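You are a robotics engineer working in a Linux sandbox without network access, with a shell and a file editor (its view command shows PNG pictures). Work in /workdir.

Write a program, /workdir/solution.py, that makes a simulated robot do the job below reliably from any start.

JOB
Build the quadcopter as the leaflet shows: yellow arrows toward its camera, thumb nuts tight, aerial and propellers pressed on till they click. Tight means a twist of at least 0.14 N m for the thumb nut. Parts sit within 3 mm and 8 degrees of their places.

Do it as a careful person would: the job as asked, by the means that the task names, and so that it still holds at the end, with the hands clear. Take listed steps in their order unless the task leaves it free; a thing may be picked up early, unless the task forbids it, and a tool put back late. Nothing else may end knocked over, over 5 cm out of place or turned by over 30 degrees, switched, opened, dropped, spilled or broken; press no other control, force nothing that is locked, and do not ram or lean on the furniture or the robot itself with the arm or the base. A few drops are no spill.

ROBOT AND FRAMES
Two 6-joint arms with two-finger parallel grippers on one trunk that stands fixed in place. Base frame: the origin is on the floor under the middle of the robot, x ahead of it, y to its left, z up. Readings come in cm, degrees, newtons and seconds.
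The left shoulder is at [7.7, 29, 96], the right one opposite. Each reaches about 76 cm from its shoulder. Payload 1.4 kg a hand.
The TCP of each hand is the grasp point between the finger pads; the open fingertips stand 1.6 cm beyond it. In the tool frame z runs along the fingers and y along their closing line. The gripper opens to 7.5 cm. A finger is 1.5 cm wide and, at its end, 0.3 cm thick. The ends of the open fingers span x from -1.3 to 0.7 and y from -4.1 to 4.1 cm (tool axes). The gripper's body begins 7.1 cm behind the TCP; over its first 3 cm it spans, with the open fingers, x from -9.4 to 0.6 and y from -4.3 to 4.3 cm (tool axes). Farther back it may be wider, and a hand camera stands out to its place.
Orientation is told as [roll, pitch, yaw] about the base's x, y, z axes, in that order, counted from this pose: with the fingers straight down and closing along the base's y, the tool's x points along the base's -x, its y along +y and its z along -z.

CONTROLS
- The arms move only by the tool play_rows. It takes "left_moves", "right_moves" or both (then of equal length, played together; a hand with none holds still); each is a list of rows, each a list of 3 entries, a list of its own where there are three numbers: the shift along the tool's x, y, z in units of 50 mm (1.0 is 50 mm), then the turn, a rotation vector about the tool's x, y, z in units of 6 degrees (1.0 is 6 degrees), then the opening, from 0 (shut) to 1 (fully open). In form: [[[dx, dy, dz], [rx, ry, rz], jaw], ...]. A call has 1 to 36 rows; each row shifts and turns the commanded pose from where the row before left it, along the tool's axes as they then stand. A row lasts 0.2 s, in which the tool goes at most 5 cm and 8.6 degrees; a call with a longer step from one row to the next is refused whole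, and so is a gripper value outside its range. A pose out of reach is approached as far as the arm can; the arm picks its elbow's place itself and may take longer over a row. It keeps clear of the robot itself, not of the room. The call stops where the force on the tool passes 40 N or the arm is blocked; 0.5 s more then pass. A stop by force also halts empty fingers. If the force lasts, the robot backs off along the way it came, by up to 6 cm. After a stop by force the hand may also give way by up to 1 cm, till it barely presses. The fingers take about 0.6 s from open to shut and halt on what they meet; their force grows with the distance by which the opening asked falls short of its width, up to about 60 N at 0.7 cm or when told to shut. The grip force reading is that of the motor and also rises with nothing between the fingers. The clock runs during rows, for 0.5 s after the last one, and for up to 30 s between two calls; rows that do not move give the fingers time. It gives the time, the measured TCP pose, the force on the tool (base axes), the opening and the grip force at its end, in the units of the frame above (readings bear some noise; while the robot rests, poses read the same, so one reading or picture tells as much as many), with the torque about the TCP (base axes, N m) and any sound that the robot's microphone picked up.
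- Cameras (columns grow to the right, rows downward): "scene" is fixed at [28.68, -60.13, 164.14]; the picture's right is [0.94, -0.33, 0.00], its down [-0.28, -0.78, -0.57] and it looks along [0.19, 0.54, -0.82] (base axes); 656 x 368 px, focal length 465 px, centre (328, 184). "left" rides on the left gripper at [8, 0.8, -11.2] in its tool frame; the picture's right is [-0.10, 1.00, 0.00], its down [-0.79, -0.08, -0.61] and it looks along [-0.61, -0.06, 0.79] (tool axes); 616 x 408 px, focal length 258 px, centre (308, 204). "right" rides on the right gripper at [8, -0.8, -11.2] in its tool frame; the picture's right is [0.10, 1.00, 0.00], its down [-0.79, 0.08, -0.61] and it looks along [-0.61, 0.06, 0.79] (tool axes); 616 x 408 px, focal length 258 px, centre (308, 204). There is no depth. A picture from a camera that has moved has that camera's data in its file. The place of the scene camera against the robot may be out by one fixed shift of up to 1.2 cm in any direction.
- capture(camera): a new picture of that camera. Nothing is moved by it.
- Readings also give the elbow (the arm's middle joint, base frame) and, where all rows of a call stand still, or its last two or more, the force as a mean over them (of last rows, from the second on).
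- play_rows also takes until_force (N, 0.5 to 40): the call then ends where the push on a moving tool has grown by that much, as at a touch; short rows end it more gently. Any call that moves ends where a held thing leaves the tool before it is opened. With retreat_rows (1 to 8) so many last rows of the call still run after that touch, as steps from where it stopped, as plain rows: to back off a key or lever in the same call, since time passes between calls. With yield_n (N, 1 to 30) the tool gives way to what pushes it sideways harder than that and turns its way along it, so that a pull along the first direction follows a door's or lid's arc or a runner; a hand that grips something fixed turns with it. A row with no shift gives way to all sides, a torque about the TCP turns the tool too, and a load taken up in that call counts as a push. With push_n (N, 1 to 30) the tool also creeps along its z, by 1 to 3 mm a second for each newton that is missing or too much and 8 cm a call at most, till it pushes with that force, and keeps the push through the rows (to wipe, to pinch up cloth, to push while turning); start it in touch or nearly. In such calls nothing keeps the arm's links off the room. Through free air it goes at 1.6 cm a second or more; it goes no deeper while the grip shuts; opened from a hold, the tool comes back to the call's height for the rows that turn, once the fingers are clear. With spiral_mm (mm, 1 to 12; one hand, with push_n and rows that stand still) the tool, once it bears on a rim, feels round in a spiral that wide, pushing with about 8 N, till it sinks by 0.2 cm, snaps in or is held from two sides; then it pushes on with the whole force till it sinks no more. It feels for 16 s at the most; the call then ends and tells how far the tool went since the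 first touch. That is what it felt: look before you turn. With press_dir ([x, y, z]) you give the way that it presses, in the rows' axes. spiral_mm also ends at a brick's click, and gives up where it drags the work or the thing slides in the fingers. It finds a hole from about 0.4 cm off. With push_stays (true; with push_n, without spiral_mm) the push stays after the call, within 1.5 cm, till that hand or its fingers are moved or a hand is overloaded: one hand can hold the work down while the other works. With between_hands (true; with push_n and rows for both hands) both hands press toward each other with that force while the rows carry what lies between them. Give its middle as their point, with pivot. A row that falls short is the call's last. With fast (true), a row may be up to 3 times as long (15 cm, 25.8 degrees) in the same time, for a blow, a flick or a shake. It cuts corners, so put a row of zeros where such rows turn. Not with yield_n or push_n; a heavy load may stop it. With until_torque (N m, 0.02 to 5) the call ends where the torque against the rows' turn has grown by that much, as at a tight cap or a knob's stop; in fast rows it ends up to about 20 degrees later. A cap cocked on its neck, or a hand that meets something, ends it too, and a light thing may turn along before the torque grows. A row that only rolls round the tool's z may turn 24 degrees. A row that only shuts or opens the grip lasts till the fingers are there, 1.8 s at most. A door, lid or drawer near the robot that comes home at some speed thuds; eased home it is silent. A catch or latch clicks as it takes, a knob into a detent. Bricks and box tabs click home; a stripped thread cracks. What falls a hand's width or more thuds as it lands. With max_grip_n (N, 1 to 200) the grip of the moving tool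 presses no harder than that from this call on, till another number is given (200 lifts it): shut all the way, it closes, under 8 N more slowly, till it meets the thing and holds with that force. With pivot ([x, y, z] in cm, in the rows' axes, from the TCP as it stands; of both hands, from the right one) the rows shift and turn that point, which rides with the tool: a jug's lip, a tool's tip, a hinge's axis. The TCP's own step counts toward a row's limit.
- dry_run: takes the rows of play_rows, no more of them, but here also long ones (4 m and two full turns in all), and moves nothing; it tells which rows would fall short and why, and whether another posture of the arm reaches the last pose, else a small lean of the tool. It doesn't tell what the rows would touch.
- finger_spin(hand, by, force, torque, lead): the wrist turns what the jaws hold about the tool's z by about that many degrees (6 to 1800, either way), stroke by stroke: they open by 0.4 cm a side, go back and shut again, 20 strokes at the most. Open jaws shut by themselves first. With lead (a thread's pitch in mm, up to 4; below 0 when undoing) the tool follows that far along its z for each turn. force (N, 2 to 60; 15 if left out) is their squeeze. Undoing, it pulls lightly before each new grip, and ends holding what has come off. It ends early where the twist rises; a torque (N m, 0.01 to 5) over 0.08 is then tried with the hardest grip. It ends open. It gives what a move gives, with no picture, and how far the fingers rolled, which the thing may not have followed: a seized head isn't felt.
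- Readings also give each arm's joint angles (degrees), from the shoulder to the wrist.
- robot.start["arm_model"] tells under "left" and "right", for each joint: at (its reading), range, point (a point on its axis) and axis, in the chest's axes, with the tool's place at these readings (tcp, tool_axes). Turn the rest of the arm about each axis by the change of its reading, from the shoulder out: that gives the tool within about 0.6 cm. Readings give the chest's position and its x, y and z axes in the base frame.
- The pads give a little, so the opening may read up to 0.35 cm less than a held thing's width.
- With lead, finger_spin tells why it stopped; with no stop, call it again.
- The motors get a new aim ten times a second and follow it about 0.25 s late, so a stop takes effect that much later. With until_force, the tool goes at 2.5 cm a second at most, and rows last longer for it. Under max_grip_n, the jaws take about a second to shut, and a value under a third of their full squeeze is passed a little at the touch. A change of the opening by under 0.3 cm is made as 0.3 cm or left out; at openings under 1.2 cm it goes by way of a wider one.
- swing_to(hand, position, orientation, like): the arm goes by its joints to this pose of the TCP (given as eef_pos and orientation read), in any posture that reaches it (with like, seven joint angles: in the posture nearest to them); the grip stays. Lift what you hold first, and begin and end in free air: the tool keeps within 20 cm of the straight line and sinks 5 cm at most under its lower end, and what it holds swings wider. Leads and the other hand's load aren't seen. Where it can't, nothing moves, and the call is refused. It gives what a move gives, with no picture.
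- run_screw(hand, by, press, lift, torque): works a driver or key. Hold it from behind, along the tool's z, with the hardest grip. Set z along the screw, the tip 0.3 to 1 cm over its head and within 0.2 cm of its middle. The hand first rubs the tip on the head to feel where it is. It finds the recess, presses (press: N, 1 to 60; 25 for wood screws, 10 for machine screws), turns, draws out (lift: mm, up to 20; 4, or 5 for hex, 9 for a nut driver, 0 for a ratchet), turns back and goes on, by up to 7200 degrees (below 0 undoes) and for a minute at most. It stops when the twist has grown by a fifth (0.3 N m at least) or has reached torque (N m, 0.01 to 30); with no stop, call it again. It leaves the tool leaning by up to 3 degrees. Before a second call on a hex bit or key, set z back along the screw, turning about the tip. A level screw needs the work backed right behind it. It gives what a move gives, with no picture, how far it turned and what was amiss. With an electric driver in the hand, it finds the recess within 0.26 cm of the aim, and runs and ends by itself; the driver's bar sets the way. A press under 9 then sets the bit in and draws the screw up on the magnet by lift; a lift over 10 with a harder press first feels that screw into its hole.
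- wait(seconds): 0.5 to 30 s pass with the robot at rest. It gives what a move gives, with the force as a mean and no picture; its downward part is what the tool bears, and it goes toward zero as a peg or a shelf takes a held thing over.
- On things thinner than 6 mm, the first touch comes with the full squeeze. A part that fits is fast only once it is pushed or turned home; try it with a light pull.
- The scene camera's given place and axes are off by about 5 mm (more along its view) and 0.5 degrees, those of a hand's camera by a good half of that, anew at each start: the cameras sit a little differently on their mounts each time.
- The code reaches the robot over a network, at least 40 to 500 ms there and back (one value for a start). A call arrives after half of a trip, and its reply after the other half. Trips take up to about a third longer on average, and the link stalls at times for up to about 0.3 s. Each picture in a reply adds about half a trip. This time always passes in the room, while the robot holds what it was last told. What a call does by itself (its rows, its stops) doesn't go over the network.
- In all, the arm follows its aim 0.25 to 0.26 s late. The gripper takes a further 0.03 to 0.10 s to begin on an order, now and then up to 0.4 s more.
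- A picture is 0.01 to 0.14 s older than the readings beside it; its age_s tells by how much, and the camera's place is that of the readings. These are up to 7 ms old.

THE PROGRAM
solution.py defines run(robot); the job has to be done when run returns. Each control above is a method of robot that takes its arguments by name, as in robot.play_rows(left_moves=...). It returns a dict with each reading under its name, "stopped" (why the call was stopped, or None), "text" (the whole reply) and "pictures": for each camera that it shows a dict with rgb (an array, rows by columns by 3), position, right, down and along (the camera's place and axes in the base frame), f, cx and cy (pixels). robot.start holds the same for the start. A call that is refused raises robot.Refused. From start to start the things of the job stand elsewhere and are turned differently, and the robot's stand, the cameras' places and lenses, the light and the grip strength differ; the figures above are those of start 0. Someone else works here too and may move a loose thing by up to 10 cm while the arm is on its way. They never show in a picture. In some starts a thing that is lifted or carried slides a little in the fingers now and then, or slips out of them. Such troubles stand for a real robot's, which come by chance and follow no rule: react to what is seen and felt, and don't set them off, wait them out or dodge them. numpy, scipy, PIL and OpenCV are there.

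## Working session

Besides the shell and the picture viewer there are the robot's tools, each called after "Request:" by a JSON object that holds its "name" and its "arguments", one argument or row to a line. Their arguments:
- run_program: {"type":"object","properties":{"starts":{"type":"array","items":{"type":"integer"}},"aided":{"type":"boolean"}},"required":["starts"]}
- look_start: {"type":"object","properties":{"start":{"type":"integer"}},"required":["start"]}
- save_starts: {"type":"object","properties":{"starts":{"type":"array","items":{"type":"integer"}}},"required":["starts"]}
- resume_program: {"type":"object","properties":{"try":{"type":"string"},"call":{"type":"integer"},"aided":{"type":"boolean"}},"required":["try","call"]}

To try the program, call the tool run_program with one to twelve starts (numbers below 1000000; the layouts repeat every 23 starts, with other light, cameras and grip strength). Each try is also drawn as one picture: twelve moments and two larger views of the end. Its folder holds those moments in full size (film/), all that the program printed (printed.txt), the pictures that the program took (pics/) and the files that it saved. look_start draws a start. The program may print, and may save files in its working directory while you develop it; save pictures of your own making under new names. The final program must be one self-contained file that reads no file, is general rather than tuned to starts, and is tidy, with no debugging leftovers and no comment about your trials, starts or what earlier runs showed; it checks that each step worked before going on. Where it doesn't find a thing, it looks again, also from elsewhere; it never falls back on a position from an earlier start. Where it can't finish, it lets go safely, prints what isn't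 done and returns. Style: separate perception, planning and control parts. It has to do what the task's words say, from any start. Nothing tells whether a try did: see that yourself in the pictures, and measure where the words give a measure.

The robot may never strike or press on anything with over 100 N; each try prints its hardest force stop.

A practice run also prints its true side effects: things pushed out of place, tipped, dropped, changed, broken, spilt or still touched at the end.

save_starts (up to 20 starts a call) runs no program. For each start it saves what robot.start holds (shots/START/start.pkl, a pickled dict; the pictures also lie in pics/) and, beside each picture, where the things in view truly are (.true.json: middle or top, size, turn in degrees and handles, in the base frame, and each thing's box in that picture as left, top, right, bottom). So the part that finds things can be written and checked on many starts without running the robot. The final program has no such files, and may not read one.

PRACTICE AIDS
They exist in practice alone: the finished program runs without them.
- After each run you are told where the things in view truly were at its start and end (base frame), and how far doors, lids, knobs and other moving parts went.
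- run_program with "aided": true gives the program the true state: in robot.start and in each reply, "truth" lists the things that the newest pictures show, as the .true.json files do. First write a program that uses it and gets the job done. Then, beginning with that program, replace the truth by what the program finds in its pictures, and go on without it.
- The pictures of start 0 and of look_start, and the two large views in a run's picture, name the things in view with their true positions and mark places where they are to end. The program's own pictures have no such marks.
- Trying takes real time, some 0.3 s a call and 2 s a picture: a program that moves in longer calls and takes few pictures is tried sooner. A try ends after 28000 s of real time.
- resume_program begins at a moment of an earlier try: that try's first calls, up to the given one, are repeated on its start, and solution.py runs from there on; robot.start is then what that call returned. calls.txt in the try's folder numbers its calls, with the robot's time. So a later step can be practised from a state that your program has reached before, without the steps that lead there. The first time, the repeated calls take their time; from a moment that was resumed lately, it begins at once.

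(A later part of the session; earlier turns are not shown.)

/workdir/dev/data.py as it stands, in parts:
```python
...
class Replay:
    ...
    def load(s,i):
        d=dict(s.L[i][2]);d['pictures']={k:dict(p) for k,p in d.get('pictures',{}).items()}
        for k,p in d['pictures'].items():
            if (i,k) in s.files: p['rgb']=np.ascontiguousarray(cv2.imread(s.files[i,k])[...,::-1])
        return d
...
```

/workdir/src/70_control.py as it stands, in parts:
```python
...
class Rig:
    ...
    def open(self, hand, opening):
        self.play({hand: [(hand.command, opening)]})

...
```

Request:
{"name": "run_program", "arguments": {
  "starts": [23,24,25,26,27,28,29,30,31,32,33,34]
}}

```text
start 23: the program ran to its end; ended at 3998 s after 2234 calls; force stops 0; side effects: quad frame on the floor; quad arm1 on the floor; picture: runs/018_start23/film.png
truly, at the start (base frame, cm): motor arm middle [48.0, 33.5, 77.0], turned -91.0 degrees; motor arm middle [62.0, 37.3, 77.7], turned -90.0 degrees; motor arm middle [39.0, 37.4, 77.0], turned -64.0 degrees; motor arm middle [54.9, 39.8, 77.7], turned -78.0 degrees; power board middle [68.4, 5.5, 75.8], turned 100.0 degrees; spacer middle [36.3, 25.7, 76.1], turned 101.0 degrees; spacer middle [41.9, 6.9, 76.1], turned 84.0 degrees; spacer middle [43.7, 16.2, 76.1], turned 64.0 degrees; spacer middle [45.4, -0.4, 76.1], turned -176.0 degrees; controller deck middle [61.5, -9.7, 76.4], turned 146.0 degrees; thumb nut middle [37.4, 5.8, 75.6], turned 120.0 degrees; thumb nut middle [50.1, -5.2, 75.6], turned 96.0 degrees; thumb nut middle [51.5, -9.6, 75.6], turned -127.0 degrees; thumb nut middle [43.9, -35.8, 75.6], turned 36.0 degrees; satellite aerial middle [57.2, 23.5, 76.2], turned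 139.0 degrees; propeller middle [37.7, -27.3, 75.8], turned -61.0 degrees
truly, at the end (base frame, cm): motor arm middle [49.7, -3.4, 77.3], turned -136.0 degrees; motor arm middle [26.8, 12.8, 3.7], turned 112.0 degrees; motor arm middle [61.1, 15.4, 77.0], turned 41.0 degrees; motor arm middle [61.0, 5.0, 76.6], turned 20.0 degrees; power board middle [46.1, 30.6, 75.8], turned -71.0 degrees; spacer middle [36.3, 25.7, 76.1], turned 101.0 degrees; controller deck middle [52.5, 16.2, 76.4], turned -144.0 degrees; thumb nut middle [45.7, -29.0, 75.6], turned -160.0 degrees; thumb nut middle [51.5, -9.6, 75.6], turned -127.0 degrees; thumb nut middle [43.9, -35.8, 75.6], turned 36.0 degrees; satellite aerial middle [61.0, 32.6, 76.2], turned 64.0 degrees; propeller middle [37.8, -27.3, 75.8], turned -61.0 degrees; propeller middle [50.1, -28.6, 75.8], turned 79.0 degrees; propeller middle [57.4, -36.8, 75.8], turned -103.0 degrees; propeller middle [47.0, -17.7, 75.8], turned 5.0 degrees; quad project board middle [54.5, 2.0, 75.3], turned -90.0 degrees
undone: ["front left orange motor arm isn't fitted", "front right orange motor arm isn't fitted", "rear right blue motor arm isn't fitted", "rear left blue motor arm isn't fitted", "power board isn't fitted", "front left spacer isn't fitted", "front right spacer isn't fitted", "rear right spacer isn't fitted", "rear left spacer isn't fitted", "controller deck isn't fitted", "front left thumb nut isn't fitted", "front right thumb nut isn't fitted", "rear right thumb nut isn't fitted", "rear left thumb nut isn't fitted", "aerial isn't fitted", "front left green propeller isn't fitted", "front right white propeller isn't fitted", "rear right green propeller isn't fitted", "rear left white propeller isn't fitted"]

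start 24: the program ran to its end; ended at 2771 s after 1595 calls; force stops 1, the hardest at 40 N; side effects: none; picture: runs/018_start24/film.png
truly, at the start (base frame, cm): motor arm middle [52.6, 21.0, 77.0], turned -3.0 degrees; motor arm middle [61.4, 10.3, 77.0], turned -147.0 degrees; motor arm middle [41.7, 35.0, 77.7], turned -97.0 degrees; motor arm middle [55.0, 32.3, 77.7], turned -90.0 degrees; power board middle [68.8, -10.4, 75.8], turned 34.0 degrees; spacer middle [47.4, 5.7, 76.1], turned -92.0 degrees; spacer middle [39.6, 23.7, 76.1], turned 89.0 degrees; spacer middle [46.1, -8.8, 76.1], turned 40.0 degrees; spacer middle [42.1, 8.9, 76.1], turned -160.0 degrees; controller deck middle [74.7, -37.7, 76.4], turned 48.0 degrees; thumb nut middle [40.6, -2.8, 75.6], turned -81.0 degrees; thumb nut middle [45.8, -14.7, 75.6], turned -83.0 degrees; thumb nut middle [45.4, -2.6, 75.6], turned 160.0 degrees; thumb nut middle [43.2, -21.1, 75.6], turned 19.0 degrees; satellite aerial middle [71.7, 33.2, 76.2], turned 9.0 degrees; propeller middle [39.5, -39.0, 76.6], turned -90.0 degrees
truly, at the end (base frame, cm): motor arm middle [49.7, -8.3, 77.7], turned -139.0 degrees; motor arm middle [49.9, 2.6, 77.7], turned 137.0 degrees; motor arm middle [61.1, 2.7, 77.7], turned 47.0 degrees; motor arm middle [61.2, -8.6, 77.7], turned -45.0 degrees; power board middle [55.6, -3.0, 78.5], turned -91.0 degrees; spacer middle [58.6, -0.1, 79.1], turned -16.0 degrees; spacer middle [58.5, -6.0, 79.1], turned 87.0 degrees; spacer middle [52.6, 0.1, 79.1], turned 31.0 degrees; spacer middle [52.6, -5.9, 79.1], turned 125.0 degrees; controller deck middle [55.6, -3.0, 81.6], turned -91.0 degrees; thumb nut middle [58.5, -6.0, 81.6], turned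 -49.0 degrees; thumb nut middle [52.6, 0.1, 81.1], turned 61.0 degrees; thumb nut middle [52.5, -5.9, 81.1], turned 162.0 degrees; thumb nut middle [58.6, 0.0, 81.1], turned -138.0 degrees; satellite aerial middle [56.8, -3.0, 85.5], turned -174.0 degrees; propeller middle [64.7, -12.1, 80.7], turned 14.0 degrees
undone: ["rear left thumb nut isn't known to be fast"]

start 25: the program ran to its end; ended at 2580 s after 1648 calls; force stops 0; side effects: none; picture: runs/018_start25/film.png
truly, at the start (base frame, cm): motor arm middle [49.8, 37.6, 77.7], turned -96.0 degrees; motor arm middle [65.3, 15.4, 77.0], turned -117.0 degrees; motor arm middle [41.0, 32.3, 77.7], turned -90.0 degrees; motor arm middle [56.3, 33.6, 77.7], turned -96.0 degrees; power board middle [66.4, -20.3, 76.3], turned 9.0 degrees; spacer middle [50.5, 22.8, 76.1], turned 156.0 degrees; spacer middle [56.6, 10.3, 76.1], turned -9.0 degrees; spacer middle [57.5, 15.7, 76.1], turned 38.0 degrees; spacer middle [44.4, 21.8, 76.1], turned -81.0 degrees; controller deck middle [66.0, -39.0, 77.2], turned -90.0 degrees; thumb nut middle [44.5, -9.6, 75.6], turned 167.0 degrees; thumb nut middle [35.8, -27.4, 75.6], turned 77.0 degrees; thumb nut middle [46.6, -14.6, 75.6], turned -165.0 degrees; thumb nut middle [43.8, -5.7, 75.6], turned -48.0 degrees; satellite aerial middle [68.5, -1.5, 76.2], turned -12.0 degrees; propeller middle [45.0, -41.2, 75.8], turned -109.0 degrees
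truly, at the end (base frame, cm): motor arm middle [50.1, 2.7, 77.7], turned 133.0 degrees; motor arm middle [49.9, -8.6, 77.7], turned -136.0 degrees; motor arm middle [61.3, 2.5, 77.7], turned 43.0 degrees; motor arm middle [61.1, -8.7, 77.7], turned -47.0 degrees; power board middle [55.6, -3.0, 78.5], turned -90.0 degrees; spacer middle [52.5, 0.0, 79.1], turned 126.0 degrees; spacer middle [58.6, -6.0, 79.1], turned -73.0 degrees; spacer middle [58.6, 0.1, 79.1], turned 30.0 degrees; spacer middle [52.6, -6.0, 79.1], turned -137.0 degrees; controller deck middle [55.6, -3.0, 81.6], turned -90.0 degrees; thumb nut middle [52.6, 0.0, 81.1], turned 90.0 degrees; thumb nut middle [58.6, -6.0, 81.4], turned -86.0 degrees; thumb nut middle [52.6, -6.0, 81.2], turned 66.0 degrees; thumb nut middle [58.6, 0.0, 81.1], turned 175.0 degrees; satellite aerial middle [56.8, -3.0, 85.5], turned -60.0 degrees; propeller middle [46.6, 6.4, 80.7], turned 105.0 degrees
undone: ["rear left thumb nut isn't known to be fast"]

start 26: the program ran to its end; ended at 2817 s after 1694 calls; force stops 0; side effects: none; picture: runs/018_start26/film.png
truly, at the start (base frame, cm): motor arm middle [48.0, 27.3, 77.7], turned -90.0 degrees; motor arm middle [70.1, 6.5, 77.0], turned -60.0 degrees; motor arm middle [38.3, 30.9, 77.7], turned -104.0 degrees; motor arm middle [55.0, 27.3, 77.7], turned -90.0 degrees; power board middle [66.0, -31.5, 76.6], turned -90.0 degrees; spacer middle [36.4, 13.6, 76.1], turned -150.0 degrees; spacer middle [47.2, 2.7, 76.1], turned 81.0 degrees; spacer middle [42.9, -12.9, 76.1], turned 142.0 degrees; spacer middle [43.8, 16.2, 76.1], turned -76.0 degrees; controller deck middle [61.9, -19.2, 76.4], turned 156.0 degrees; thumb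 nut middle [38.0, -15.2, 75.6], turned -30.0 degrees; thumb nut middle [47.7, -16.0, 75.6], turned 44.0 degrees; thumb nut middle [44.3, -6.6, 75.6], turned -101.0 degrees; thumb nut middle [42.1, -26.6, 75.6], turned -54.0 degrees; satellite aerial middle [66.0, 18.3, 76.2], turned 160.0 degrees; propeller middle [37.5, -42.9, 75.8], turned -72.0 degrees
truly, at the end (base frame, cm): motor arm middle [49.8, -2.5, 77.7], turned 136.0 degrees; motor arm middle [50.0, -13.6, 77.7], turned -135.0 degrees; motor arm middle [61.2, -2.4, 77.7], turned 44.0 degrees; motor arm middle [61.1, -13.7, 77.7], turned -47.0 degrees; power board middle [55.5, -8.0, 78.5], turned -89.0 degrees; spacer middle [52.6, -11.0, 79.1], turned 111.0 degrees; spacer middle [58.5, -4.9, 79.1], turned 3.0 degrees; spacer middle [58.6, -10.9, 79.1], turned 115.0 degrees; spacer middle [52.5, -5.0, 79.1], turned -16.0 degrees; controller deck middle [55.5, -8.0, 81.6], turned -89.0 degrees; thumb nut middle [58.5, -5.0, 81.1], turned 180.0 degrees; thumb nut middle [52.5, -5.0, 81.1], turned -80.0 degrees; thumb nut middle [52.6, -11.0, 81.1], turned -63.0 degrees; thumb nut middle [58.6, -11.0, 81.1], turned 113.0 degrees; satellite aerial middle [56.7, -8.0, 85.5], turned -156.0 degrees; propeller middle [38.1, -42.6, 75.8], turned -95.0 degrees
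undone: ["front right thumb nut isn't known to be fast", "front right white propeller isn't fitted"]

start 27: the program did not end by itself; ended at 46 s after 36 calls; force stops 0; side effects: none; picture: runs/018_start27/film.png
truly, at the start (base frame, cm): motor arm middle [68.4, 31.0, 76.9], turned -173.0 degrees; motor arm middle [60.7, 5.5, 77.0], turned -109.0 degrees; motor arm middle [41.0, 27.3, 77.7], turned -90.0 degrees; motor arm middle [55.0, 27.3, 77.7], turned -90.0 degrees; power board middle [68.9, -23.6, 75.8], turned 80.0 degrees; spacer middle [43.0, -12.7, 76.1], turned -69.0 degrees; spacer middle [47.8, 26.8, 76.1], turned 40.0 degrees; spacer middle [42.8, 12.0, 76.1], turned -107.0 degrees; spacer middle [46.9, 10.4, 76.1], turned 68.0 degrees; controller deck middle [68.3, -36.7, 77.2], turned -58.0 degrees; thumb nut middle [38.7, -16.2, 75.6], turned 73.0 degrees; thumb nut middle [54.6, -34.3, 75.6], turned -98.0 degrees; thumb nut middle [43.8, -25.8, 75.6], turned -174.0 degrees; thumb nut middle [36.1, -22.3, 75.6], turned 0.0 degrees; satellite aerial middle [69.0, 18.0, 76.2], turned 177.0 degrees; propeller middle [36.4, -43.0, 75.8], turned 89.0 degrees
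truly, at the end (base frame, cm): motor arm middle [68.4, 31.0, 76.9], turned -173.0 degrees; motor arm middle [60.7, 5.5, 77.0], turned -109.0 degrees; motor arm middle [41.0, 27.3, 77.7], turned -90.0 degrees; motor arm middle [55.0, 27.3, 77.7], turned -90.0 degrees; power board middle [68.9, -23.6, 75.8], turned 80.0 degrees; spacer middle [47.8, 26.8, 76.1], turned 40.0 degrees; spacer middle [42.8, 12.0, 76.1], turned -107.0 degrees; spacer middle [46.9, 10.4, 76.1], turned 68.0 degrees; controller deck middle [68.3, -36.7, 77.2], turned -58.0 degrees; thumb nut middle [54.6, -34.3, 75.6], turned -98.0 degrees; thumb nut middle [43.8, -25.8, 75.6], turned -174.0 degrees; satellite aerial middle [69.0, 18.0, 76.2], turned 177.0 degrees; propeller middle [45.0, -44.0, 76.6], turned -90.0 degrees; propeller middle [54.4, -44.0, 75.9], turned -100.0 degrees; quad frame plate middle [53.9, -8.0, 78.1], turned -90.0 degrees; quad project board middle [54.5, -8.0, 75.3], turned -90.0 degrees

start 28: the program ran to its end; ended at 2672 s after 1724 calls; force stops 0; side effects: none; picture: runs/018_start28/film.png
truly, at the start (base frame, cm): motor arm middle [48.0, 37.3, 77.7], turned -90.0 degrees; motor arm middle [66.6, 26.6, 77.0], turned -34.0 degrees; motor arm middle [40.4, 27.6, 77.0], turned -85.0 degrees; motor arm middle [57.8, 41.1, 77.7], turned -68.0 degrees; power board middle [68.6, -7.1, 75.8], turned 69.0 degrees; spacer middle [54.9, 26.5, 76.1], turned 2.0 degrees; spacer middle [37.3, 5.8, 76.1], turned -88.0 degrees; spacer middle [58.0, -6.8, 76.1], turned 142.0 degrees; spacer middle [47.4, 12.0, 76.1], turned 108.0 degrees; controller deck middle [66.0, -34.0, 77.2], turned -90.0 degrees; thumb nut middle [44.0, -8.2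, 75.6], turned -169.0 degrees; thumb nut middle [39.4, -21.5, 76.2], turned -148.0 degrees; thumb nut middle [35.8, -10.6, 75.6], turned -44.0 degrees; thumb nut middle [39.2, -2.3, 75.6], turned -68.0 degrees; satellite aerial middle [71.5, 39.3, 76.2], turned 103.0 degrees; propeller middle [39.5, -34.0, 76.6], turned -90.0 degrees
truly, at the end (base frame, cm): motor arm middle [47.4, -13.9, 78.1], turned -165.0 degrees; motor arm middle [57.2, -19.5, 77.9], turned -73.0 degrees; motor arm middle [62.7, -10.0, 78.2], turned 12.0 degrees; motor arm middle [53.1, -4.1, 78.4], turned 103.0 degrees; power board middle [55.1, -11.9, 79.0], turned -30.0 degrees; spacer middle [56.1, -16.0, 79.4], turned 105.0 degrees; spacer middle [53.9, -7.9, 79.7], turned -2.0 degrees; spacer middle [59.1, -10.8, 79.6], turned -109.0 degrees; spacer middle [50.9, -13.0, 79.5], turned 91.0 degrees; controller deck middle [55.0, -12.0, 82.1], turned -30.0 degrees; thumb nut middle [50.9, -13.1, 82.0], turned 164.0 degrees; thumb nut middle [56.1, -16.1, 81.5], turned -136.0 degrees; thumb nut middle [54.0, -7.9, 81.7], turned -151.0 degrees; thumb nut middle [59.1, -10.9, 81.6], turned 162.0 degrees; satellite aerial middle [71.4, 39.2, 76.2], turned 104.0 degrees; propeller middle [40.5, -34.5, 76.6], turned -89.0 degrees
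undone: ["front right thumb nut isn't fitted", "aerial isn't fitted", "front left green propeller isn't fitted", "front right white propeller isn't fitted", "rear right green propeller isn't fitted", "rear left white propeller isn't fitted"]

start 29: the program ran to its end; ended at 3214 s after 2207 calls; force stops 0; side effects: quad nut1 on the floor; picture: runs/018_start29/film.png
truly, at the start (base frame, cm): motor arm middle [47.9, 22.7, 77.0], turned -89.0 degrees; motor arm middle [75.5, 23.4, 76.6], turned -154.0 degrees; motor arm middle [41.0, 27.3, 77.7], turned -90.0 degrees; motor arm middle [55.0, 27.3, 77.7], turned -90.0 degrees; power board middle [66.0, -31.5, 76.6], turned -90.0 degrees; spacer middle [52.2, 0.4, 76.1], turned 10.0 degrees; spacer middle [55.6, 0.8, 76.1], turned -43.0 degrees; spacer middle [53.8, 13.0, 75.6], turned 100.0 degrees; spacer middle [52.7, 18.4, 76.1], turned 152.0 degrees; controller deck middle [72.8, -44.1, 76.6], turned -104.0 degrees; thumb nut middle [36.6, -28.2, 75.6], turned 75.0 degrees; thumb nut middle [57.6, -43.2, 75.6], turned -141.0 degrees; thumb nut middle [43.9, -4.6, 75.6], turned 11.0 degrees; thumb nut middle [43.0, -0.4, 75.6], turned 51.0 degrees; satellite aerial middle [72.6, -2.3, 75.8], turned 7.0 degrees; propeller middle [57.1, -19.9, 75.8], turned -97.0 degrees
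truly, at the end (base frame, cm): motor arm middle [49.8, -2.5, 77.7], turned 137.0 degrees; motor arm middle [50.1, -13.8, 77.7], turned -132.0 degrees; motor arm middle [61.2, -2.4, 77.7], turned 44.0 degrees; motor arm middle [61.0, -13.7, 77.7], turned -47.0 degrees; power board middle [55.5, -8.0, 78.5], turned -90.0 degrees; spacer middle [58.5, -4.9, 79.1], turned 167.0 degrees; spacer middle [58.5, -10.9, 79.1], turned -73.0 degrees; spacer middle [52.5, -11.0, 79.1], turned -74.0 degrees; spacer middle [52.5, -5.0, 79.1], turned 166.0 degrees; controller deck middle [55.5, -7.9, 81.6], turned -90.0 degrees; thumb nut middle [58.5, -10.9, 81.1], turned -105.0 degrees; thumb nut middle [58.5, -4.9, 81.4], turned -37.0 degrees; thumb nut middle [52.5, -11.0, 81.1], turned -5.0 degrees; satellite aerial middle [72.8, -2.2, 75.7], turned 7.0 degrees; propeller middle [57.0, -19.9, 75.8], turned -98.0 degrees; propeller middle [53.8, -38.9, 75.8], turned 94.0 degrees
undone: ["front right thumb nut isn't fitted", "aerial isn't fitted", "front left green propeller isn't fitted", "front right white propeller isn't fitted", "rear right green propeller isn't fitted", "rear left white propeller isn't fitted"]

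start 30: the program ran to its end; ended at 785 s after 606 calls; force stops 0; side effects: none; picture: runs/018_start30/film.png
truly, at the start (base frame, cm): motor arm middle [48.5, 34.1, 77.0], turned -79.0 degrees; motor arm middle [71.8, 33.6, 77.0], turned 107.0 degrees; motor arm middle [41.0, 37.3, 77.7], turned -90.0 degrees; motor arm middle [57.5, 16.1, 77.0], turned -106.0 degrees; power board middle [59.9, -10.9, 75.8], turned -78.0 degrees; spacer middle [40.9, 4.1, 76.1], turned 38.0 degrees; spacer middle [45.1, -2.0, 76.1], turned 32.0 degrees; spacer middle [45.8, 15.6, 76.1], turned -98.0 degrees; spacer middle [35.7, 17.0, 76.1], turned 83.0 degrees; controller deck middle [74.3, -30.8, 76.3], turned -5.0 degrees; thumb nut middle [53.6, -20.9, 75.6], turned 12.0 degrees; thumb nut middle [50.6, -11.4, 75.6], turned 128.0 degrees; thumb nut middle [52.0, -31.2, 75.6], turned 26.0 degrees; thumb nut middle [49.0, -21.6, 75.9], turned 17.0 degrees; satellite aerial middle [65.7, 7.9, 76.2], turned 121.0 degrees; propeller middle [41.6, -32.9, 75.8], turned 85.0 degrees
truly, at the end (base frame, cm): motor arm middle [49.8, 7.6, 77.7], turned 135.0 degrees; motor arm middle [49.9, -3.7, 77.7], turned -135.0 degrees; motor arm middle [61.1, -3.6, 77.7], turned -45.0 degrees; motor arm middle [61.1, 7.6, 77.7], turned 44.0 degrees; power board middle [55.5, 2.0, 78.6], turned -90.0 degrees; spacer middle [52.5, 5.0, 79.1], turned -3.0 degrees; spacer middle [58.5, -1.0, 79.1], turned 145.0 degrees; spacer middle [50.0, 0.1, 76.1], turned -152.0 degrees; spacer middle [58.5, 5.0, 79.1], turned 77.0 degrees; controller deck middle [74.5, -30.8, 76.3], turned -5.0 degrees; thumb nut middle [53.6, -20.9, 75.6], turned 12.0 degrees; thumb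 nut middle [50.6, -11.4, 75.6], turned 128.0 degrees; thumb nut middle [52.0, -31.2, 75.6], turned 26.0 degrees; thumb nut middle [49.0, -21.5, 75.9], turned 17.0 degrees; satellite aerial middle [65.6, 7.9, 76.2], turned 121.0 degrees; propeller middle [41.6, -32.9, 75.8], turned 85.0 degrees
undone: ["front left spacer isn't fitted", "controller deck isn't fitted", "front left thumb nut isn't fitted", "front right thumb nut isn't fitted", "rear right thumb nut isn't fitted", "rear left thumb nut isn't fitted", "aerial isn't fitted", "front left green propeller isn't fitted", "front right white propeller isn't fitted", "rear right green propeller isn't fitted", "rear left white propeller isn't fitted"]

start 31: the program ran to its end; ended at 3464 s after 1784 calls; force stops 0; side effects: none; picture: runs/018_start31/film.png
truly, at the start (base frame, cm): motor arm middle [49.7, 23.4, 77.0], turned 90.0 degrees; motor arm middle [67.3, 29.1, 77.0], turned -59.0 degrees; motor arm middle [36.5, 24.8, 77.0], turned -100.0 degrees; motor arm middle [55.0, 27.3, 77.7], turned -90.0 degrees; power board middle [67.0, -23.2, 75.8], turned -7.0 degrees; spacer middle [58.4, 7.2, 76.1], turned -161.0 degrees; spacer middle [42.8, 6.7, 76.1], turned -110.0 degrees; spacer middle [50.4, 2.1, 76.1], turned 23.0 degrees; spacer middle [44.4, 3.4, 76.1], turned 75.0 degrees; controller deck middle [64.3, -40.6, 77.1], turned -63.0 degrees; thumb nut middle [38.0, -14.7, 75.6], turned 101.0 degrees; thumb nut middle [36.1, -6.4, 75.6], turned 76.0 degrees; thumb nut middle [37.2, -1.4, 75.6], turned -7.0 degrees; thumb nut middle [53.3, -14.8, 75.6], turned -78.0 degrees; satellite aerial middle [65.5, 10.5, 76.2], turned 105.0 degrees; propeller middle [39.5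, -44.0, 76.6], turned -90.0 degrees
truly, at the end (base frame, cm): motor arm middle [47.5, -20.1, 78.0], turned -80.0 degrees; motor arm middle [38.4, -13.2, 77.5], turned -174.0 degrees; motor arm middle [45.1, -4.5, 77.8], turned 99.0 degrees; motor arm middle [54.2, -11.3, 78.4], turned 6.0 degrees; power board middle [46.3, -12.3, 78.8], turned -37.0 degrees; spacer middle [42.1, -12.9, 79.1], turned -173.0 degrees; spacer middle [45.6, -8.1, 79.2], turned -156.0 degrees; spacer middle [46.8, -16.5, 79.4], turned 47.0 degrees; spacer middle [50.4, -11.7, 79.5], turned -144.0 degrees; controller deck middle [46.1, -12.3, 81.9], turned -36.0 degrees; thumb nut middle [46.7, -16.5, 81.6], turned 20.0 degrees; thumb nut middle [50.3, -11.7, 81.5], turned -98.0 degrees; thumb nut middle [45.5, -8.1, 81.4], turned 33.0 degrees; thumb nut middle [51.7, -2.9, 75.6], turned -47.0 degrees; satellite aerial middle [65.7, 10.2, 76.2], turned 106.0 degrees; propeller middle [40.4, -44.5, 76.6], turned -89.0 degrees
undone: ["front left thumb nut isn't known to be fast", "front right thumb nut isn't fitted", "rear right thumb nut isn't known to be fast", "aerial isn't fitted", "front left green propeller isn't fitted", "front right white propeller isn't fitted", "rear right green propeller isn't fitted", "rear left white propeller isn't fitted"]

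start 32: the program ran to its end; ended at 2221 s after 1358 calls; force stops 0; side effects: none; picture: runs/018_start32/film.png
truly, at the start (base frame, cm): motor arm middle [45.5, 42.6, 76.7], turned -89.0 degrees; motor arm middle [70.7, 31.4, 77.0], turned 80.0 degrees; motor arm middle [41.0, 37.3, 77.7], turned -90.0 degrees; motor arm middle [55.0, 37.3, 77.7], turned -90.0 degrees; power board middle [75.4, -32.4, 75.6], turned -129.0 degrees; spacer middle [38.8, 10.9, 76.1], turned 125.0 degrees; spacer middle [56.7, 12.9, 76.1], turned -60.0 degrees; spacer middle [42.1, 14.0, 76.1], turned 90.0 degrees; spacer middle [43.3, 0.1, 76.1], turned 116.0 degrees; controller deck middle [58.9, -11.1, 76.4], turned -10.0 degrees; thumb nut middle [47.5, -17.5, 75.6], turned 114.0 degrees; thumb nut middle [48.1, -5.3, 75.6], turned -19.0 degrees; thumb nut middle [35.8, -17.9, 75.6], turned 71.0 degrees; thumb nut middle [41.4, -9.8, 75.6], turned -138.0 degrees; satellite aerial middle [63.1, 33.8, 76.2], turned -50.0 degrees; propeller middle [36.9, -31.5, 75.8], turned 110.0 degrees
truly, at the end (base frame, cm): motor arm middle [50.9, 7.0, 77.7], turned 136.0 degrees; motor arm middle [51.2, -4.3, 77.7], turned -133.0 degrees; motor arm middle [62.2, -4.2, 77.7], turned -46.0 degrees; motor arm middle [62.3, 7.0, 77.7], turned 44.0 degrees; power board middle [56.7, 1.4, 78.5], turned -89.0 degrees; spacer middle [53.7, -1.6, 79.1], turned 1.0 degrees; spacer middle [53.6, 4.4, 79.1], turned 131.0 degrees; spacer middle [59.6, -1.5, 79.1], turned 116.0 degrees; controller deck middle [56.6, 1.5, 81.6], turned -89.0 degrees; thumb nut middle [59.7, -1.5, 81.1], turned -90.0 degrees; thumb nut middle [49.4, -6.1, 75.6], turned -17.0 degrees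; thumb nut middle [53.7, -1.6, 81.5], turned -56.0 degrees; thumb nut middle [59.6, 4.5, 81.1], turned 64.0 degrees; satellite aerial middle [63.3, 33.5, 76.2], turned -49.0 degrees; propeller middle [38.9, -32.5, 75.8], turned 113.0 degrees; propeller middle [50.7, -34.3, 75.8], turned 88.0 degrees
undone: ["front left thumb nut isn't known to be fast", "front right thumb nut isn't fitted", "aerial isn't fitted", "front left green propeller isn't fitted", "front right white propeller isn't fitted", "rear right green propeller isn't fitted", "rear left white propeller isn't fitted"]

start 33: the program did not end by itself; ended at 54 s after 36 calls; force stops 0; side effects: none; picture: runs/018_start33/film.png
truly, at the start (base frame, cm): motor arm middle [43.4, 45.9, 77.0], turned 61.0 degrees; motor arm middle [62.0, 47.3, 77.7], turned -90.0 degrees; motor arm middle [44.5, 25.2, 77.0], turned 178.0 degrees; motor arm middle [54.7, 49.2, 77.7], turned -87.0 degrees; power board middle [68.6, -9.2, 76.6], turned -55.0 degrees; spacer middle [45.1, 14.3, 76.1], turned 138.0 degrees; spacer middle [38.0, 4.7, 76.1], turned 154.0 degrees; spacer middle [36.6, 30.3, 76.1], turned 105.0 degrees; spacer middle [57.7, 37.4, 76.1], turned 107.0 degrees; controller deck middle [68.7, -24.5, 77.2], turned 51.0 degrees; thumb nut middle [39.4, -2.2, 75.6], turned -61.0 degrees; thumb nut middle [41.0, -18.5, 75.6], turned -1.0 degrees; thumb nut middle [41.3, -25.1, 75.6], turned 120.0 degrees; thumb nut middle [57.9, 2.5, 75.6], turned -120.0 degrees; satellite aerial middle [68.8, 44.6, 76.2], turned -161.0 degrees; propeller middle [35.9, -22.6, 75.8], turned -87.0 degrees
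truly, at the end (base frame, cm): motor arm middle [43.4, 45.9, 77.0], turned 61.0 degrees; motor arm middle [62.0, 47.3, 77.7], turned -90.0 degrees; motor arm middle [44.5, 25.2, 77.0], turned 178.0 degrees; motor arm middle [54.7, 49.2, 77.7], turned -87.0 degrees; power board middle [68.6, -9.2, 76.6], turned -55.0 degrees; spacer middle [45.1, 14.3, 76.1], turned 138.0 degrees; spacer middle [38.0, 4.7, 76.1], turned 154.0 degrees; spacer middle [36.6, 30.3, 76.1], turned 105.0 degrees; spacer middle [57.7, 37.4, 76.1], turned 107.0 degrees; controller deck middle [68.7, -24.5, 77.2], turned 51.0 degrees; thumb nut middle [39.4, -2.2, 75.6], turned -61.0 degrees; thumb nut middle [57.9, 2.5, 75.6], turned -120.0 degrees; satellite aerial middle [68.8, 44.6, 76.2], turned -161.0 degrees; propeller middle [46.5, -1.6, 75.8], turned -74.0 degrees; propeller middle [57.9, -12.9, 75.8], turned 61.0 degrees; quad frame plate middle [53.9, 12.0, 78.1], turned -90.0 degrees

start 34: the program ran to its end; ended at 3744 s after 2385 calls; force stops 1, the hardest at 40 N; side effects: none; picture: runs/018_start34/film.png
truly, at the start (base frame, cm): motor arm middle [47.4, 39.3, 77.7], turned -92.0 degrees; motor arm middle [71.3, 38.3, 76.6], turned 171.0 degrees; motor arm middle [36.5, 29.4, 76.1], turned -62.0 degrees; motor arm middle [55.0, 37.3, 77.7], turned -90.0 degrees; power board middle [65.2, -17.6, 76.4], turned 11.0 degrees; spacer middle [46.6, -7.4, 76.1], turned 74.0 degrees; spacer middle [54.3, -7.6, 76.1], turned 171.0 degrees; spacer middle [57.8, 8.7, 76.1], turned -166.0 degrees; spacer middle [50.5, 18.8, 76.1], turned -20.0 degrees; controller deck middle [68.2, -3.1, 76.4], turned 149.0 degrees; thumb nut middle [57.6, -18.2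, 75.6], turned -50.0 degrees; thumb nut middle [44.0, 4.3, 75.6], turned 156.0 degrees; thumb nut middle [40.5, -19.8, 75.6], turned -99.0 degrees; thumb nut middle [47.2, -14.3, 75.6], turned -105.0 degrees; satellite aerial middle [68.5, 10.4, 76.2], turned -132.0 degrees; propeller middle [39.5, -34.0, 76.6], turned -90.0 degrees
truly, at the end (base frame, cm): motor arm middle [53.3, 3.1, 77.7], turned 146.0 degrees; motor arm middle [55.0, -7.8, 77.7], turned -127.0 degrees; motor arm middle [64.6, 4.9, 77.7], turned 53.0 degrees; motor arm middle [66.1, -6.3, 77.7], turned -39.0 degrees; power board middle [59.8, -1.5, 78.5], turned -82.0 degrees; spacer middle [57.3, -4.9, 79.1], turned 81.0 degrees; spacer middle [63.3, -3.9, 79.1], turned -122.0 degrees; spacer middle [56.4, 1.0, 79.1], turned 142.0 degrees; controller deck middle [59.8, -1.5, 81.6], turned -81.0 degrees; thumb nut middle [57.3, -4.9, 81.5], turned -157.0 degrees; thumb nut middle [63.3, -4.0, 81.1], turned -12.0 degrees; thumb nut middle [52.0, 4.7, 78.3], turned 28.0 degrees; thumb nut middle [62.4, 2.0, 81.1], turned 62.0 degrees; satellite aerial middle [39.0, 26.0, 76.2], turned -41.0 degrees; propeller middle [49.5, -39.5, 76.6], turned -81.0 degrees; propeller middle [60.4, -37.9, 76.6], turned -81.0 degrees
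undone: ["front left thumb nut isn't fitted", "front right thumb nut isn't fitted", "aerial isn't fitted", "front left green propeller isn't fitted", "front right white propeller isn't fitted", "rear right green propeller isn't fitted", "rear left white propeller isn't fitted"]
```

```bash
cd /workdir; ls runs/018_start27 runs/018_start33; cat runs/018_start27/printed.txt | tail -20; cat runs/018_start33/printed.txt | tail; tail -3 runs/018_start27/calls.txt; du -sh runs; df -h /workdir | tail -1; free -m; nproc
```

```text
runs/018_start27:
calls.txt
film
film.png
pics
printed.txt
solution.py

runs/018_start33:
calls.txt
film
film.png
pics
printed.txt
solution.py
34 45.4 s play_rows
35 45.6 s capture
36 45.8 s capture
3.6G	runs
/dev/vda        252G  5.7G   76G   7% /
               total        used        free      shared  buff/cache   available
Mem:            3984         402        3557          13         268        3582
Swap:              0           0           0
2
```

```bash
cd /workdir && dmesg 2>/dev/null | tail -5; for s in 23 24 25 26 28 29 30 31 32 34; do echo -n "$s "; stat -c '%y' runs/018_start$s/trace.txt | cut -c12-19 | tr '\n' ' '; ls runs/018_start$s/pics | grep -c png | tr '\n' ' '; tail -1 runs/018_start$s/calls.txt; done; ls -l --time-style=full-iso runs/018_start24/pics/*.png | awk '{print $7,$9}' | sort | awk 'NR%40==1'
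```

```text
23 16:43:23 967 2234 3997.3 s play_rows
24 17:39:59 475 1595 2771.3 s play_rows
25 17:05:17 510 1648 2579.6 s play_rows
26 17:10:34 474 1694 2817.1 s play_rows
28 17:19:41 528 1724 2671.9 s play_rows
29 17:50:59 607 2207 3213.9 s play_rows
30 15:22:12 310 606 785.3 s play_rows
31 18:07:31 499 1784 3463.6 s play_rows
32 16:41:55 424 1358 2220.4 s play_rows
34 17:20:21 699 2385 3743.8 s play_rows
00:00:00.000000000 runs/018_start24/pics/000_left.png
00:00:00.000000000 runs/018_start24/pics/1026_right.png
00:00:00.000000000 runs/018_start24/pics/1231_right.png
00:00:00.000000000 runs/018_start24/pics/1441_left.png
00:00:00.000000000 runs/018_start24/pics/1542_right.png
00:00:00.000000000 runs/018_start24/pics/1651_right.png
00:00:00.000000000 runs/018_start24/pics/269_left.png
00:00:00.000000000 runs/018_start24/pics/381_right.png
00:00:00.000000000 runs/018_start24/pics/490_left.png
00:00:00.000000000 runs/018_start24/pics/591_right.png
00:00:00.000000000 runs/018_start24/pics/700_right.png
00:00:00.000000000 runs/018_start24/pics/801_left.png
```

```bash
cd /workdir && cat > /tmp/tt.py <<'E'
import pickle,sys,numpy as np
for s in (24,25,26,29,30):
    L=pickle.load(open(f'/workdir/runs/018_start{s}/log.pkl','rb'))
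    T=[float(l.split()[1]) for l in open(f'/workdir/runs/018_start{s}/calls.txt') if l[0].isdigit()]
    T=[0]+T
    rows=0;extra=0;cap=0;ncap=0;after=0;n=0;base=0
    for i in range(1,min(len(L),len(T))):
        name,kw,d=L[i];dt=T[i]-T[i-1]
        if name=='play_rows':
            r=max(len(kw.get('left_moves',[])),len(kw.get('right_moves',[])));n+=1
            rows+=0.2*r;e=dt-0.2*r
            if L[i-1][0]=='capture': after+=e-0.7
            else: extra+=e-0.7
            base+=0.7
        elif name=='capture': cap+=dt;ncap+=1
    print(s,'total',T[-1],'calls',n,'rows %.0f base %.0f extra %.0f after-capture %.0f captures %d %.0f'%(rows,base,extra,after,ncap,cap))
E
python3 /tmp/tt.py
```

```text
24 total 2771.3 calls 1111 rows 1508 base 778 extra 180 after-capture 183 captures 472 111
25 total 2579.6 calls 1134 rows 1517 base 794 extra 106 after-capture 114 captures 507 42
26 total 2817.1 calls 1216 rows 1548 base 851 extra 208 after-capture 131 captures 471 73
29 total 3213.9 calls 1603 rows 1846 base 1122 extra 30 after-capture 157 captures 604 59
30 total 785.3 calls 299 rows 487 base 209 extra -7 after-capture 67 captures 307 29
```

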